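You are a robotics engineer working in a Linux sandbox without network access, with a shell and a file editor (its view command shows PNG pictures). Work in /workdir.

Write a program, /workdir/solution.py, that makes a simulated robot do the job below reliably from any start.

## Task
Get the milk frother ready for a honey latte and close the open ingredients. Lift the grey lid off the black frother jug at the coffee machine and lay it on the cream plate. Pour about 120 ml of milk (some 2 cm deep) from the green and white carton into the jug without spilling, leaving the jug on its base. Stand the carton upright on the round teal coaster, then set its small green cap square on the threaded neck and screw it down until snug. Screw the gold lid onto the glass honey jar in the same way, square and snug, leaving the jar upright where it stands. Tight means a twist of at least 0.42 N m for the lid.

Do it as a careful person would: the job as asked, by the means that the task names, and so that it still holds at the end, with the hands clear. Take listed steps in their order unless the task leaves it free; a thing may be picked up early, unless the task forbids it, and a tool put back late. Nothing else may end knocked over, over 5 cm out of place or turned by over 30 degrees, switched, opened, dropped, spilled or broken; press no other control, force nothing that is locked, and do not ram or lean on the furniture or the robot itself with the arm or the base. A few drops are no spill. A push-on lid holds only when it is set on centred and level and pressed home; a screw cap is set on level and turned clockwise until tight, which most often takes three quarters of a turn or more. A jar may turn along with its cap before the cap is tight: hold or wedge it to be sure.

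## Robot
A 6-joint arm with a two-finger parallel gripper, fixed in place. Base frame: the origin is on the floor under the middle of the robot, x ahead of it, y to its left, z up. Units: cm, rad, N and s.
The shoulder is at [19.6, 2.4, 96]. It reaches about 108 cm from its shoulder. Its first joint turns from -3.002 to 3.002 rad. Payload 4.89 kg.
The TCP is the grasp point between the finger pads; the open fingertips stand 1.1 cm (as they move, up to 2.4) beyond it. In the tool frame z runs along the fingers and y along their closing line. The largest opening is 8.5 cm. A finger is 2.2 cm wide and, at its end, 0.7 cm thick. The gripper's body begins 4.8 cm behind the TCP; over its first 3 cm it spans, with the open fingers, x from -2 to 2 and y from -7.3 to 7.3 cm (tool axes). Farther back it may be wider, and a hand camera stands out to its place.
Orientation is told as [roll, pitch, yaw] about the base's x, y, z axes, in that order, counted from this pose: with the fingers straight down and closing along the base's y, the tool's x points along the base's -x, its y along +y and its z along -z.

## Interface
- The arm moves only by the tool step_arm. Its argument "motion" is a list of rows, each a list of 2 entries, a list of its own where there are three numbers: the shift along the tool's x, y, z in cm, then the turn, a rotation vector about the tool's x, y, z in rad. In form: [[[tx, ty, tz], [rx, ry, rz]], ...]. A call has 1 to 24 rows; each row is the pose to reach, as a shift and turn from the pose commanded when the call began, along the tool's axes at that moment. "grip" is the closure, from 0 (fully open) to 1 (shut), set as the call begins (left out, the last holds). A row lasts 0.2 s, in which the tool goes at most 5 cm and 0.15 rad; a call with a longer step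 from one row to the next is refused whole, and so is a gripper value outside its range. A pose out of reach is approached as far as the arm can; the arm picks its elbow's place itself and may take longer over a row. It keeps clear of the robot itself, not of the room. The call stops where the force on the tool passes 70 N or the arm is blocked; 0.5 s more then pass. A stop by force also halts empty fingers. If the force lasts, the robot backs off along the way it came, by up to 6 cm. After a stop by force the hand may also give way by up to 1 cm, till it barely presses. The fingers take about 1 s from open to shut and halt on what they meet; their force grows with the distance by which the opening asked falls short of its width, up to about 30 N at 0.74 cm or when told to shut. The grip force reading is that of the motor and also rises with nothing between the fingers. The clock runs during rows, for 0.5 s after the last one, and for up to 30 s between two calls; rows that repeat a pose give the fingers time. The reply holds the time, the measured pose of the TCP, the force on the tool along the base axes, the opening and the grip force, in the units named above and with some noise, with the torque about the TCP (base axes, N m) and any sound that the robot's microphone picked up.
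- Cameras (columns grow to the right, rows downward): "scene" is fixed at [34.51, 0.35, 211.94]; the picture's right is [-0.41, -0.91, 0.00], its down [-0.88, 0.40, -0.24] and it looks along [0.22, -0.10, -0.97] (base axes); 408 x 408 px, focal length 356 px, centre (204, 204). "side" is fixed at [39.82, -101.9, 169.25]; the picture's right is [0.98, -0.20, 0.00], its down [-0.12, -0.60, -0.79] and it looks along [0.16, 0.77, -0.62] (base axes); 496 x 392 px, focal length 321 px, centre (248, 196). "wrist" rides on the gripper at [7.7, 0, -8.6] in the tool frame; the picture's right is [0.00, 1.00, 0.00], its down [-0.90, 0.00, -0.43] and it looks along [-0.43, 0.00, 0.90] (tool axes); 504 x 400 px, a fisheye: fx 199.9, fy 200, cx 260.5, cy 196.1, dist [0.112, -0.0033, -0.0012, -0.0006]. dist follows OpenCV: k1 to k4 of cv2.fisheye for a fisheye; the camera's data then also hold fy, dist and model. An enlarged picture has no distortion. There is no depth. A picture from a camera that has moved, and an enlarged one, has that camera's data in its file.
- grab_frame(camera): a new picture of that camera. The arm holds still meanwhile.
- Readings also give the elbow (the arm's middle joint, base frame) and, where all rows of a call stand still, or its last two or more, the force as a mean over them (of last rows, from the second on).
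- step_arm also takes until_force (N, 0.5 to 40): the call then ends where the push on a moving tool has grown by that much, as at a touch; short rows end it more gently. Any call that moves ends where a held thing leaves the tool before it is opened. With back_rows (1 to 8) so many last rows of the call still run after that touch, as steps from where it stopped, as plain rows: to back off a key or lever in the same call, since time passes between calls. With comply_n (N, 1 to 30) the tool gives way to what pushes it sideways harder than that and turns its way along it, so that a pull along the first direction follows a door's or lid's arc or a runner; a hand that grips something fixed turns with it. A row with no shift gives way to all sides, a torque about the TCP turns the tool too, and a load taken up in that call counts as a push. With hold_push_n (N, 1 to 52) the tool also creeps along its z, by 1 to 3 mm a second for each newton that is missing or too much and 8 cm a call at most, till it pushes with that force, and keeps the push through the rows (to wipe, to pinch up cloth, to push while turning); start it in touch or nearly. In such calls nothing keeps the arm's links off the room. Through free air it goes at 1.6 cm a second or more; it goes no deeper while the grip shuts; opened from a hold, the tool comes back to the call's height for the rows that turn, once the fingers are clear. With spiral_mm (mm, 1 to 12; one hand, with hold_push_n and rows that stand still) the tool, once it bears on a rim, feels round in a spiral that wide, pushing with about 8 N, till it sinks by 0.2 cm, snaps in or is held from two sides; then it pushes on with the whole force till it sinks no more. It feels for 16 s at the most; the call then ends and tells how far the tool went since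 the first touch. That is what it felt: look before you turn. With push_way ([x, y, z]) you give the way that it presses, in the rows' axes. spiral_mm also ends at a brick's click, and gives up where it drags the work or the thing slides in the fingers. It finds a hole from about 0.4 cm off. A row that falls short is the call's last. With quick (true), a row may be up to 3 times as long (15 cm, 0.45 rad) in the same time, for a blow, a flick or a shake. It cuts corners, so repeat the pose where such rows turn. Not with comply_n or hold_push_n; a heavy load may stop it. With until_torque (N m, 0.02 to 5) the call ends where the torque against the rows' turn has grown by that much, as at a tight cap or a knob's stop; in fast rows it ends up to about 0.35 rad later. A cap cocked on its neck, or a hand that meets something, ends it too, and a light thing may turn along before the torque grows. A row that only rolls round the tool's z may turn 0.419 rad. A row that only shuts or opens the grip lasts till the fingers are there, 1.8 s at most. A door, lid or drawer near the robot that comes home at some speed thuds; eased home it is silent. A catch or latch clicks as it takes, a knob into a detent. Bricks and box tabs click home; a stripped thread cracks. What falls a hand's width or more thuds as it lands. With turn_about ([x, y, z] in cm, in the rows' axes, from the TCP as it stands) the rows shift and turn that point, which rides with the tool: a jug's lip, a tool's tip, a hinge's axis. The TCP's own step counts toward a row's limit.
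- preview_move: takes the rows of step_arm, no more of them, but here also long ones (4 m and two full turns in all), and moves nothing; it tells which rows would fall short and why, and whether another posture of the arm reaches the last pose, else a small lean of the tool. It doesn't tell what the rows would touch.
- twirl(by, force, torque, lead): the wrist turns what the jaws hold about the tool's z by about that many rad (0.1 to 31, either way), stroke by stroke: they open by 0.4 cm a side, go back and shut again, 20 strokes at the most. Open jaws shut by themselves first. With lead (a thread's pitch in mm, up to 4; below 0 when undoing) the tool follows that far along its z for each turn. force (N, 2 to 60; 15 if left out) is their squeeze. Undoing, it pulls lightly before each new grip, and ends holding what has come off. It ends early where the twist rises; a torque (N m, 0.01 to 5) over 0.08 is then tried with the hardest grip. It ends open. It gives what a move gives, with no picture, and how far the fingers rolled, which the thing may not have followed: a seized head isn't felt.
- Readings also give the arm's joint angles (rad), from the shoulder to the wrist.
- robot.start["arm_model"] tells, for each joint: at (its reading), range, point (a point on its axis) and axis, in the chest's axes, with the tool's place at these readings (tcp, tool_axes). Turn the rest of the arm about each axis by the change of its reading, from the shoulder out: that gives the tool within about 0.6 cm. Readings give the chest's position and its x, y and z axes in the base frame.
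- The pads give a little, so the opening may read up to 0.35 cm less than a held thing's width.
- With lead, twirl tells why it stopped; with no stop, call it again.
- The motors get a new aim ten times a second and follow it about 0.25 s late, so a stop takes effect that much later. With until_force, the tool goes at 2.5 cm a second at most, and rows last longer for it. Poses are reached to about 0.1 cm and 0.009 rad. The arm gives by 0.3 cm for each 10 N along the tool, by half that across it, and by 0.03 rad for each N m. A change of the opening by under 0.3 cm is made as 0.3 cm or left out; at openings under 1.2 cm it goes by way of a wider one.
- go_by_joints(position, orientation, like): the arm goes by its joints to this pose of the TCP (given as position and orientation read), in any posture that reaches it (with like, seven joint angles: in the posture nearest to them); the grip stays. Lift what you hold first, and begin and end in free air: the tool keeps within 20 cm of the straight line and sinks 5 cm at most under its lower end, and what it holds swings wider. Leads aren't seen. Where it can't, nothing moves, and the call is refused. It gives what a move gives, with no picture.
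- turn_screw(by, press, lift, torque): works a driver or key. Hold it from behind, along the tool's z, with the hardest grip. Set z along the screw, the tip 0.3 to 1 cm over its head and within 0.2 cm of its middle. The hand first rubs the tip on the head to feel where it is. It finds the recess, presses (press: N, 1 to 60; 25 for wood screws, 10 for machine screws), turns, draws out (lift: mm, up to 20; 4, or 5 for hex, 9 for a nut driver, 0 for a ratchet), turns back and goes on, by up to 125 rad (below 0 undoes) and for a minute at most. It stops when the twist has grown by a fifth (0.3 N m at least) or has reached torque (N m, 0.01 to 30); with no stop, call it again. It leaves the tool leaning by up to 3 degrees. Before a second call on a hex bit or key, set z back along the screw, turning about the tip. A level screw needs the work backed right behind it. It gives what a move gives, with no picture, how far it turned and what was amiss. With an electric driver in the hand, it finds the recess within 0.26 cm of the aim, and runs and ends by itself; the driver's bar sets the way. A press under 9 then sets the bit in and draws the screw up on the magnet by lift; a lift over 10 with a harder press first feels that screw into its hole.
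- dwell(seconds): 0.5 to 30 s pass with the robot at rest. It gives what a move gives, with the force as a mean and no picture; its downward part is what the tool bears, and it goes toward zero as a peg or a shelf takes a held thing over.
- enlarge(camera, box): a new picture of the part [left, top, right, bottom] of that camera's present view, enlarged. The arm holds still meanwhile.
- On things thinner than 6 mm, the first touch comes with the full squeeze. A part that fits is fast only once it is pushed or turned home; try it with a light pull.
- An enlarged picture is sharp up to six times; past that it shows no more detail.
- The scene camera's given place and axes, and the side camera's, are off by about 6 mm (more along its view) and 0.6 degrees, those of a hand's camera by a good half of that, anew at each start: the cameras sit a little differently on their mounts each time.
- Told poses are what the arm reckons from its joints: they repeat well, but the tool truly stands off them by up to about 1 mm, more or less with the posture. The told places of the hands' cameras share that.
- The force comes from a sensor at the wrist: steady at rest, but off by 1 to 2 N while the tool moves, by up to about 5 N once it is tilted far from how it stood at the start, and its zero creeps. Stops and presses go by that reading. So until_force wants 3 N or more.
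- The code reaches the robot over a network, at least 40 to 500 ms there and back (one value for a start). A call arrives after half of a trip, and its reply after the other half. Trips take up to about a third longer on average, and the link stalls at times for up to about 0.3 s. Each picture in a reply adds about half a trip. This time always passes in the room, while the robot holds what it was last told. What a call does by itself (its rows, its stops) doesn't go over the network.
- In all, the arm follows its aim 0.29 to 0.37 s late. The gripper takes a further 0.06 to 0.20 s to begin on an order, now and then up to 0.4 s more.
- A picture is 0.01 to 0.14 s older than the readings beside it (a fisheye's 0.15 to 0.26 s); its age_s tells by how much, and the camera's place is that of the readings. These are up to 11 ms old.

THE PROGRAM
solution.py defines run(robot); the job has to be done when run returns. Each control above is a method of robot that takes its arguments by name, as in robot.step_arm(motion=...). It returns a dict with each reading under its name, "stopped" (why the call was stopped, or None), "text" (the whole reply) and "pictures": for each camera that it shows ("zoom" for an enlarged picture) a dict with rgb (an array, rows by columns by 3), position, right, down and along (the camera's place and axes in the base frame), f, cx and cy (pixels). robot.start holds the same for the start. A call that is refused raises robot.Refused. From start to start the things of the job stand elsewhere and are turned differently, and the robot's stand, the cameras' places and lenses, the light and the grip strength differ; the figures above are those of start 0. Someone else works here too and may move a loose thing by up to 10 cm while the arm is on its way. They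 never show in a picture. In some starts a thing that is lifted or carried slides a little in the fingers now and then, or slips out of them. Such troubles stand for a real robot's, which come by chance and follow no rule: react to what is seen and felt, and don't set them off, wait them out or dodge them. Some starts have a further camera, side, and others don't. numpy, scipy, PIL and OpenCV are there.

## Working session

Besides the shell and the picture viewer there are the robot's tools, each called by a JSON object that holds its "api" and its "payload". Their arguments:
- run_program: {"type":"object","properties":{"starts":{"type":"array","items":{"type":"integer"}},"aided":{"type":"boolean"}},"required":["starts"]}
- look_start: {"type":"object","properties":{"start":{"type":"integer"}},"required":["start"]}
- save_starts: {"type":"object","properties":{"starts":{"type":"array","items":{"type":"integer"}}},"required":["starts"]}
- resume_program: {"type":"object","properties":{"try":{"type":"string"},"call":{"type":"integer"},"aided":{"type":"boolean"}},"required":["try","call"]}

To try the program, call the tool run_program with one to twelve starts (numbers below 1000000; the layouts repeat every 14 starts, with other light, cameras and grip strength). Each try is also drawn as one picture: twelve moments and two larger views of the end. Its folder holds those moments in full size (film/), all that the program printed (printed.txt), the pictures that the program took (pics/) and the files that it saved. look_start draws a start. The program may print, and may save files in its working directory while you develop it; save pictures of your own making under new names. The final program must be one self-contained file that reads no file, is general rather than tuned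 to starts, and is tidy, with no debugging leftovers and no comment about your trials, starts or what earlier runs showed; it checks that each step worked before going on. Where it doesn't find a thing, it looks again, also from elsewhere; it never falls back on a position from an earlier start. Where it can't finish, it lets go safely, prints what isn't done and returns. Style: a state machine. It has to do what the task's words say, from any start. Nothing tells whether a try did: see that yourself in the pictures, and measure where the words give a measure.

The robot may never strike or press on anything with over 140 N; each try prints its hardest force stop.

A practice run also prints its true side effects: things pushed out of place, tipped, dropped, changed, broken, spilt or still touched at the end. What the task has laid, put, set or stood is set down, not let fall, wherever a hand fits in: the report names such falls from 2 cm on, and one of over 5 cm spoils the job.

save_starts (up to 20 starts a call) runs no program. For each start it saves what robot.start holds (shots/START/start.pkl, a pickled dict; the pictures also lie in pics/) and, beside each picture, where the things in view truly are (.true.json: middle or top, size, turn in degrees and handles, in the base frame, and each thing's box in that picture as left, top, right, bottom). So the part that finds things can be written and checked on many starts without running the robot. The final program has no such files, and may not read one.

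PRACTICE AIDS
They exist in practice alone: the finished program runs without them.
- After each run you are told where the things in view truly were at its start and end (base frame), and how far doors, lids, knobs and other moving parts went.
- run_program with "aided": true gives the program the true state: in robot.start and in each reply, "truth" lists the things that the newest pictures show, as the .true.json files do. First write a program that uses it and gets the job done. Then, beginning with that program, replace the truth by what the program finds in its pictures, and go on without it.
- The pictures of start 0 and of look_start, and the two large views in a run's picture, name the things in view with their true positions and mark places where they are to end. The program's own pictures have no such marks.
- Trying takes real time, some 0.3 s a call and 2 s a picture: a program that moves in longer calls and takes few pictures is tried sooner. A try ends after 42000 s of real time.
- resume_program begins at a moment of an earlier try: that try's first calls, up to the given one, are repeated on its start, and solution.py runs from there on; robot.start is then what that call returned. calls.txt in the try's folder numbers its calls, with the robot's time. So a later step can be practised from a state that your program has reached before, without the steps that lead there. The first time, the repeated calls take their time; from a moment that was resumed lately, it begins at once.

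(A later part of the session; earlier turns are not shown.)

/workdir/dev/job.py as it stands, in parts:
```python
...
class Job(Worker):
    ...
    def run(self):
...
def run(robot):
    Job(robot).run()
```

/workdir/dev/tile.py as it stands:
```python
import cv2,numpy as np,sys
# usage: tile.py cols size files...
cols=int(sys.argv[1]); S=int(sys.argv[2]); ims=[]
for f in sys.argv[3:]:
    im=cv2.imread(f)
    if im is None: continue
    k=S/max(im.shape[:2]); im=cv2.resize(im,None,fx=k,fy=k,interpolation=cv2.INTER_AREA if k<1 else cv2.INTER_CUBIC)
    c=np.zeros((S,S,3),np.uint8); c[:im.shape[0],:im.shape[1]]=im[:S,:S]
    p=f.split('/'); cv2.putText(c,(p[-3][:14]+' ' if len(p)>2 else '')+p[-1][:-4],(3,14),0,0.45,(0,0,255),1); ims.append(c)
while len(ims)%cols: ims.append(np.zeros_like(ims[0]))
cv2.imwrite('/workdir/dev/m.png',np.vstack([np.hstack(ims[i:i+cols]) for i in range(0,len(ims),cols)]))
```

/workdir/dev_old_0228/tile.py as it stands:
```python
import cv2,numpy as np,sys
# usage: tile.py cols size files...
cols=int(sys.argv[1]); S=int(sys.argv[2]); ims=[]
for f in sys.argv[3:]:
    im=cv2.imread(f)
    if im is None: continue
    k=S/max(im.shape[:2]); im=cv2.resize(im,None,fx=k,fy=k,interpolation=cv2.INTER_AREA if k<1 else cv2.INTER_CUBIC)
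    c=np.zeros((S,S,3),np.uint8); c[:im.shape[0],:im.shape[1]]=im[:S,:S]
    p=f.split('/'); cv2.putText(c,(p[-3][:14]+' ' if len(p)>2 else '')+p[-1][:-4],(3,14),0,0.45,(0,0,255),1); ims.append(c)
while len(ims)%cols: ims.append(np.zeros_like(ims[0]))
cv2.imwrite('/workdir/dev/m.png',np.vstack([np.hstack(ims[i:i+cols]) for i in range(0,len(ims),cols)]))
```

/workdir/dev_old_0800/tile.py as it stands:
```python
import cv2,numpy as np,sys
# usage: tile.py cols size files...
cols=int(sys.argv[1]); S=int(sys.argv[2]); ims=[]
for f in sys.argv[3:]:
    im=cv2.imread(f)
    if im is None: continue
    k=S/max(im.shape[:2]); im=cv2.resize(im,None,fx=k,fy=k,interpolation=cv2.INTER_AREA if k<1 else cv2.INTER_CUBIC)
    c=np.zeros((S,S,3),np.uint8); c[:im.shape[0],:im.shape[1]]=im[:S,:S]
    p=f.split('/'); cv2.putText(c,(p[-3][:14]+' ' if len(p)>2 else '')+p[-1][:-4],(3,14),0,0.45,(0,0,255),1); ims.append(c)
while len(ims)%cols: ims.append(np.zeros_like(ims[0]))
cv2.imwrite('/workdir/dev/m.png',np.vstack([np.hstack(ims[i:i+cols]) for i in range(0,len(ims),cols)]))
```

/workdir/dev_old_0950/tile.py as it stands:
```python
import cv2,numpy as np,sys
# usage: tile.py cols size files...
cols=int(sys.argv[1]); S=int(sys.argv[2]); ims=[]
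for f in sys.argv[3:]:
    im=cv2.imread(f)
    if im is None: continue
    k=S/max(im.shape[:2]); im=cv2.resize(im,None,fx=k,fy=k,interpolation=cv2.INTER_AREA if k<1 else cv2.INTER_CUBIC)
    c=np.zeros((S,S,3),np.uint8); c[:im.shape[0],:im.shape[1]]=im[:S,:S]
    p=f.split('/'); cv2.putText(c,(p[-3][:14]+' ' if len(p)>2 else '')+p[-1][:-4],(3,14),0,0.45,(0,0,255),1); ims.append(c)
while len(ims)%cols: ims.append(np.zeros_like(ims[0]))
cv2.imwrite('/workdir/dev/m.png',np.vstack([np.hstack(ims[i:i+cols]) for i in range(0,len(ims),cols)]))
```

View /workdir/runs/036_start94/film.png

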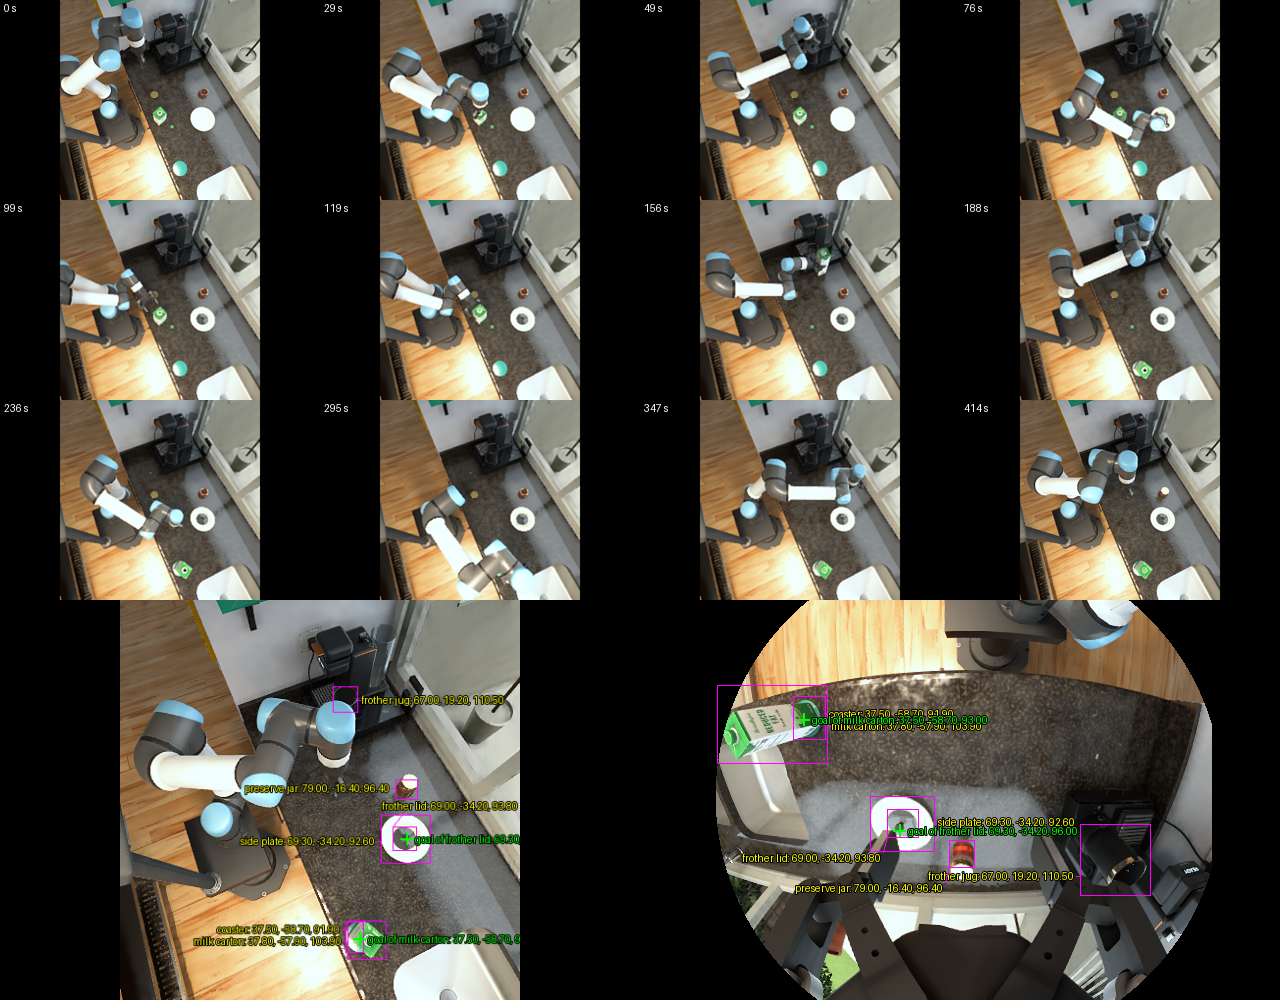

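```bash
cd /workdir; python3 dev/tile.py 4 400 $(for s in $(seq 91 102); do ls runs/036_start$s/film/11_*.png; done); cp dev/m.png dev/ends.png; ls runs/036_start94/pics | grep png | tr '\n' ' '; echo; grep -n "enlarge\|grab" runs/036_start94/calls.txt | cut -c1-110 | tail -42
```

```text
000_scene.png 000_side.png 000_wrist.png 002_wrist.png 005_wrist.png 007_wrist.png 010_wrist.png 013_wrist.png 014_zoom.png 016_zoom.png 019_zoom.png 022_zoom.png 027_wrist.png 028_zoom.png 034_zoom.png 038_wrist.png 039_zoom.png 041_zoom.png 048_wrist.png 049_zoom.png 053_wrist.png 054_zoom.png 056_zoom.png 070_wrist.png 076_wrist.png 088_wrist.png 091_wrist.png 093_wrist.png 104_wrist.png 106_wrist.png 107_zoom.png 108_zoom.png 111_wrist.png 117_wrist.png 119_wrist.png 120_zoom.png 123_wrist.png 124_zoom.png 125_zoom.png 128_wrist.png 129_zoom.png 131_zoom.png 137_wrist.png 138_zoom.png 140_zoom.png 144_zoom.png 149_zoom.png 153_wrist.png 154_zoom.png 158_zoom.png 160_zoom.png 164_zoom.png 185_wrist.png 186_zoom.png 188_zoom.png 192_zoom.png 197_zoom.png 201_wrist.png 202_zoom.png 205_zoom.png 207_zoom.png 212_zoom.png 230_wrist.png 231_zoom.png 
43:43 87.2 s enlarge
54:54 107.4 s grab_frame
59:59 116.5 s grab_frame
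69:69 131.9 s grab_frame
71:71 136.5 s grab_frame
73:73 141.1 s grab_frame
82:82 156.5 s grab_frame
84:84 161.5 s grab_frame
85:85 162.0 s enlarge
86:86 162.4 s enlarge
88:88 165.5 s grab_frame
93:93 176.9 s grab_frame
95:95 181.8 s grab_frame
96:96 182.3 s enlarge
98:98 188.0 s grab_frame
99:99 188.4 s enlarge
100:100 188.9 s enlarge
103:103 197.2 s grab_frame
104:104 197.7 s enlarge
105:105 198.2 s enlarge
110:110 214.4 s grab_frame
111:111 214.9 s enlarge
113:113 217.8 s enlarge
116:116 223.6 s enlarge
121:121 233.4 s enlarge
124:124 241.2 s grab_frame
125:125 241.7 s enlarge
128:128 250.1 s enlarge
130:130 254.3 s enlarge
134:134 261.7 s enlarge
152:152 302.6 s grab_frame
153:153 303.1 s enlarge
155:155 306.1 s enlarge
158:158 312.6 s enlarge
163:163 322.3 s enlarge
166:166 329.5 s grab_frame
167:167 330.0 s enlarge
170:170 338.3 s enlarge
172:172 342.6 s enlarge
176:176 349.6 s enlarge
193:193 384.6 s grab_frame
194:194 385.1 s enlarge
```

View /workdir/dev/ends.png

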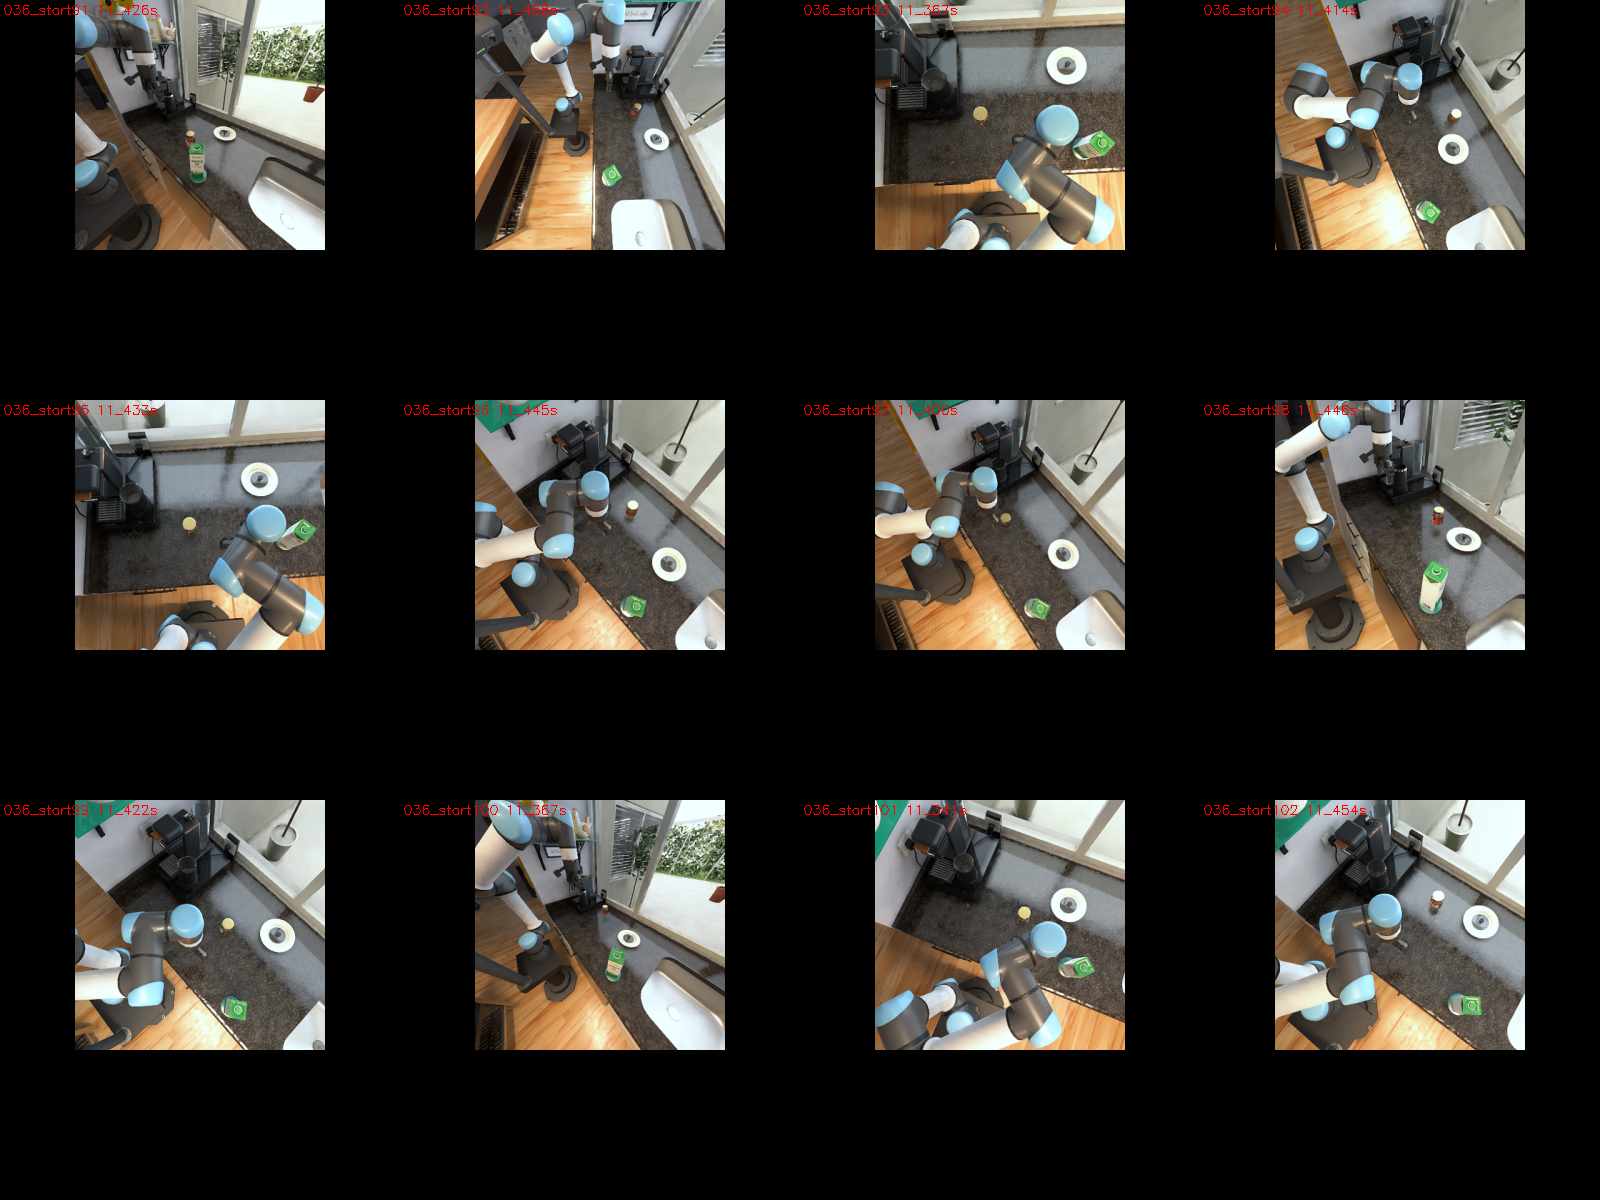

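```bash
cd /workdir; for s in 102 92 95; do echo == $s; awk '{printf "%s:%s ", $1, substr($4,1,1)} END{print ""}' runs/036_start$s/calls.txt | sed 's/[0-9]*:s /./g' | cut -c1-900; done; head -5 runs/036_start102/calls.txt; ls runs/036_start102/pics | grep png | tr '\n' ' '
python3 - <<'E'
import json,glob,os,numpy as np,subprocess
files=[]
for s in range(91,103):
    D=f'/workdir/runs/036_start{s}/pics'
    z=sorted(glob.glob(D+'/*_zoom.png'))
    n=[int(os.path.basename(f)[:3]) for f in z]
    pairs=[i for i in range(1,len(z)) if n[i]==n[i-1]+1 and n[i]>100]
    files.append(z[pairs[1]] if len(pairs)>1 else z[0])
subprocess.run(['python3','dev/tile.py','4','300']+files)
E
```

```text
== 102
.2:g .4:g .6:g .8:g .10:g 11:e .13:e .15:e .17:e ...21:g 22:e ...26:e ..29:g 30:e .32:e ....37:g 38:e ..41:g 42:e 43:e .........53:g ....58:g .........68:g 69:g ..72:g 73:e .75:g ......82:g .84:g 85:e ..88:g 89:e 90:e .........100:g ....105:g .........115:g .117:g .119:g .........129:g .131:g 132:e .134:g ....139:g .141:g 142:e .144:g 145:e 146:e ..149:g 150:e 151:e ....156:g 157:e .159:e ..162:e ....167:e ..170:g 171:e ..174:e .176:e ...180:e ...184:e .................202:g 203:e .205:e ..208:e ....213:e ..216:g 217:e ..220:e .222:e ...226:e ................243:g 244:e ...........
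== 92
.2:g .4:g .6:g .8:g .10:g 11:e .13:e .15:e .17:e ...21:g 22:e ...26:e ..29:g 30:e .32:e ....37:g 38:e ..41:g 42:e 43:e ..........54:g ....59:g .........69:g .71:g .73:g .......81:g ..84:g 85:e .87:g ....92:g .94:g 95:e .97:g 98:e 99:e ..102:g 103:e 104:e ....109:g 110:e .112:e ..115:e ....120:e ..123:g 124:e ..127:e .129:e ...133:e ...137:e ..................156:g 157:e .159:e ..162:e ....167:e ..170:g 171:e ..174:e .176:e ...180:e ...184:e ...188:e ...192:e .................210:g 211:e ...........
== 95
.2:g .4:g .6:g .8:g .10:g 11:e .13:e .15:e .17:e ...21:g 22:e ...26:e ...30:g 31:e .33:e ....38:g 39:e ..42:g 43:e 44:e ..........55:g ....60:g .........70:g .72:g .74:g .........84:g ..87:g 88:e .90:g ....95:g .97:g 98:e .100:g 101:e 102:e ..105:g 106:e 107:e ....112:g 113:e .115:e ..118:e ....123:e ..126:g 127:e ..130:e .132:e ...136:e ..................155:g 156:e .158:e ..161:e ....166:e ...170:g 171:e ..174:e .176:e ...180:e ....185:e ................202:g 203:e ..........
1 4.3 s step_arm
2 4.5 s grab_frame
3 7.2 s step_arm
4 7.4 s grab_frame
5 10.2 s step_arm
000_scene.png 000_side.png 000_wrist.png 002_wrist.png 005_wrist.png 007_wrist.png 010_wrist.png 012_wrist.png 013_zoom.png 016_zoom.png 019_zoom.png 022_zoom.png 027_wrist.png 028_zoom.png 033_zoom.png 038_wrist.png 039_zoom.png 041_zoom.png 047_wrist.png 048_zoom.png 052_wrist.png 053_zoom.png 054_zoom.png 067_wrist.png 074_wrist.png 086_wrist.png 087_wrist.png 091_wrist.png 092_zoom.png 094_wrist.png 103_wrist.png 105_wrist.png 106_zoom.png 110_wrist.png 111_zoom.png 112_zoom.png 124_wrist.png 130_wrist.png 141_wrist.png 144_wrist.png 146_wrist.png 157_wrist.png 160_wrist.png 161_zoom.png 163_wrist.png 169_wrist.png 171_wrist.png 172_zoom.png 174_wrist.png 175_zoom.png 176_zoom.png 180_wrist.png 181_zoom.png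 182_zoom.png 188_wrist.png 189_zoom.png 191_zoom.png 194_zoom.png 200_zoom.png 203_wrist.png 204_zoom.png 208_zoom.png 210_zoom.png 214_zoom.png 219_zoom.png 239_wrist.png 240_zoom.png 242_zoom.png 245_zoom.png 250_zoom.png 254_wrist.png 255_zoom.png 258_zoom.png 260_zoom.png 265_zoom.png 283_wrist.png 284_zoom.png 
```

View /workdir/dev/m.png

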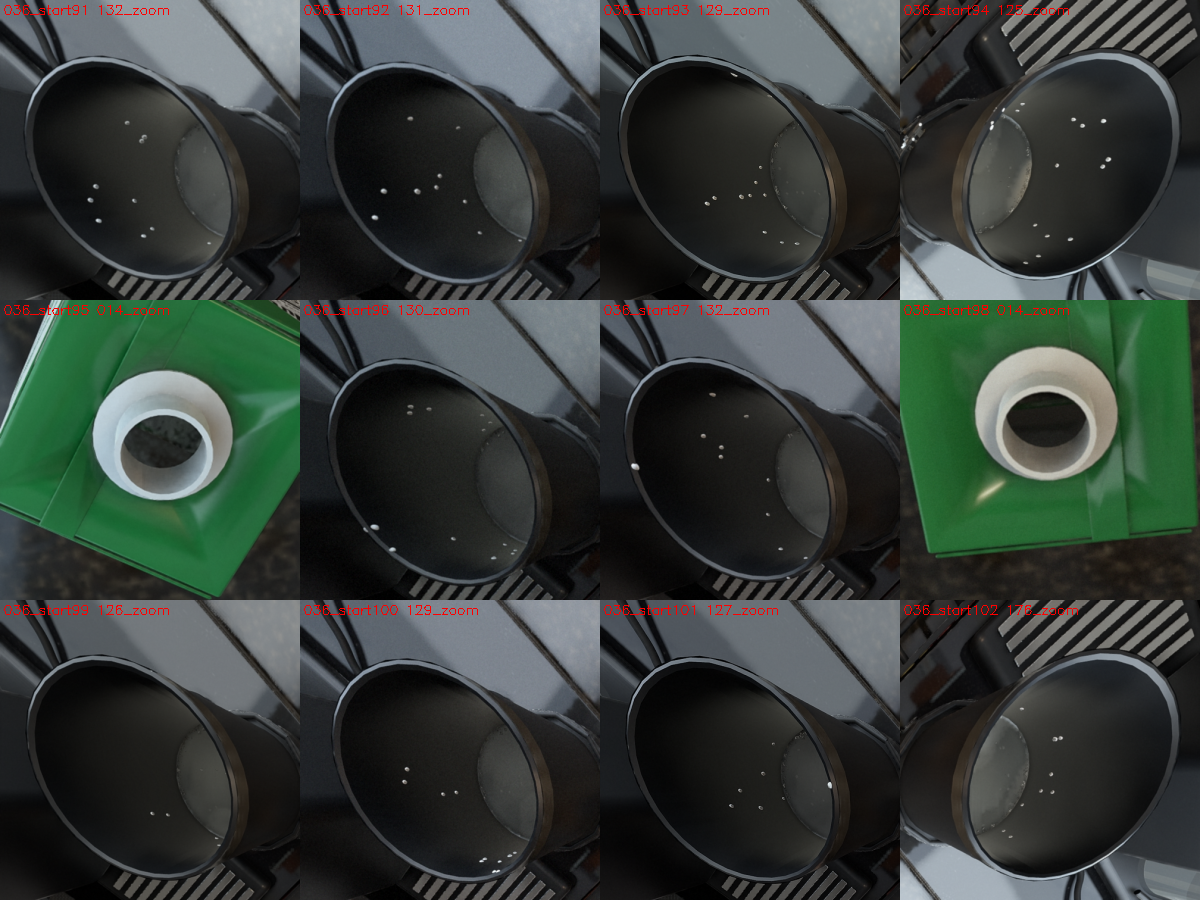

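```bash
cd /workdir; ls runs/036_start95/pics runs/036_start98/pics runs/036_start92/pics | grep png | tr '\n' ' ' | sed 's/_wrist.png/w/g; s/_zoom.png/z/g'; python3 - <<'E'
import json,glob,os,numpy as np,subprocess
def pics(s): return sorted(f for f in glob.glob(f'/workdir/runs/036_start{s}/pics/*.png') if not os.path.basename(f).startswith('000'))
def bycall(s,c):
    calls=[int(l.split()[0]) for l in open(f'/workdir/runs/036_start{s}/calls.txt') if 'grab' in l or 'enlarge' in l]
    return pics(s)[calls.index(c)]
def jug(s):
    L=[l.split() for l in open(f'/workdir/runs/036_start{s}/calls.txt')]
    c=[int(L[i][0]) for i in range(1,len(L)) if L[i][3]=='enlarge' and L[i-1][3]=='enlarge']
    return bycall(s,c[-1])
files=[jug(95),jug(98)]+[bycall(102,c) for c in (58,68,105,115)]+[bycall(92,c) for c in (167,176,180,184,188,192)]
subprocess.run(['python3','dev/tile.py','4','360']+files)
E
```

```text
000_scene.png 000_side.png 000w 002w 005w 007w 010w 012w 014z 016z 019z 022z 027w 028z 034z 038w 039z 041z 048w 049z 053w 054z 056z 070w 077w 089w 092w 094w 104w 107w 108z 111w 117w 120w 121z 123w 124z 125z 129w 130z 131z 137w 138z 141z 144z 150z 153w 154z 158z 160z 165z 169z 191w 192z 194z 197z 203z 206w 207z 211z 213z 217z 221z 226z 230z 250w 251z 000_scene.png 000_side.png 000w 002w 005w 008w 010w 013w 014z 016z 019z 022z 027w 028z 034z 039w 040z 043z 049w 051z 055w 056z 057z 071w 077w 090w 092w 095w 107w 110w 111z 114w 120w 122w 123z 126w 127z 128z 131w 132z 134z 140w 141z 143z 147z 152z 156w 157z 161z 163z 167z 189w 190z 192z 196z 201z 206w 207z 210z 212z 217z 222z 241w 242z 000_scene.png 000_side.png 000w 002w 005w 007w 010w 012w 014z 016z 019z 022z 027w 028z 034z 038w 039z 041z 048w 049z 053w 054z 056z 069w 075w 087w 090w 093w 101w 105w 106z 108w 114w 117w 118z 121w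 122z 123z 126w 127z 129z 135w 136z 138z 142z 147z 151w 152z 156z 158z 162z 185w 186z 188z 192z 197z 201w 202z 205z 207z 212z 232w 233z 
```

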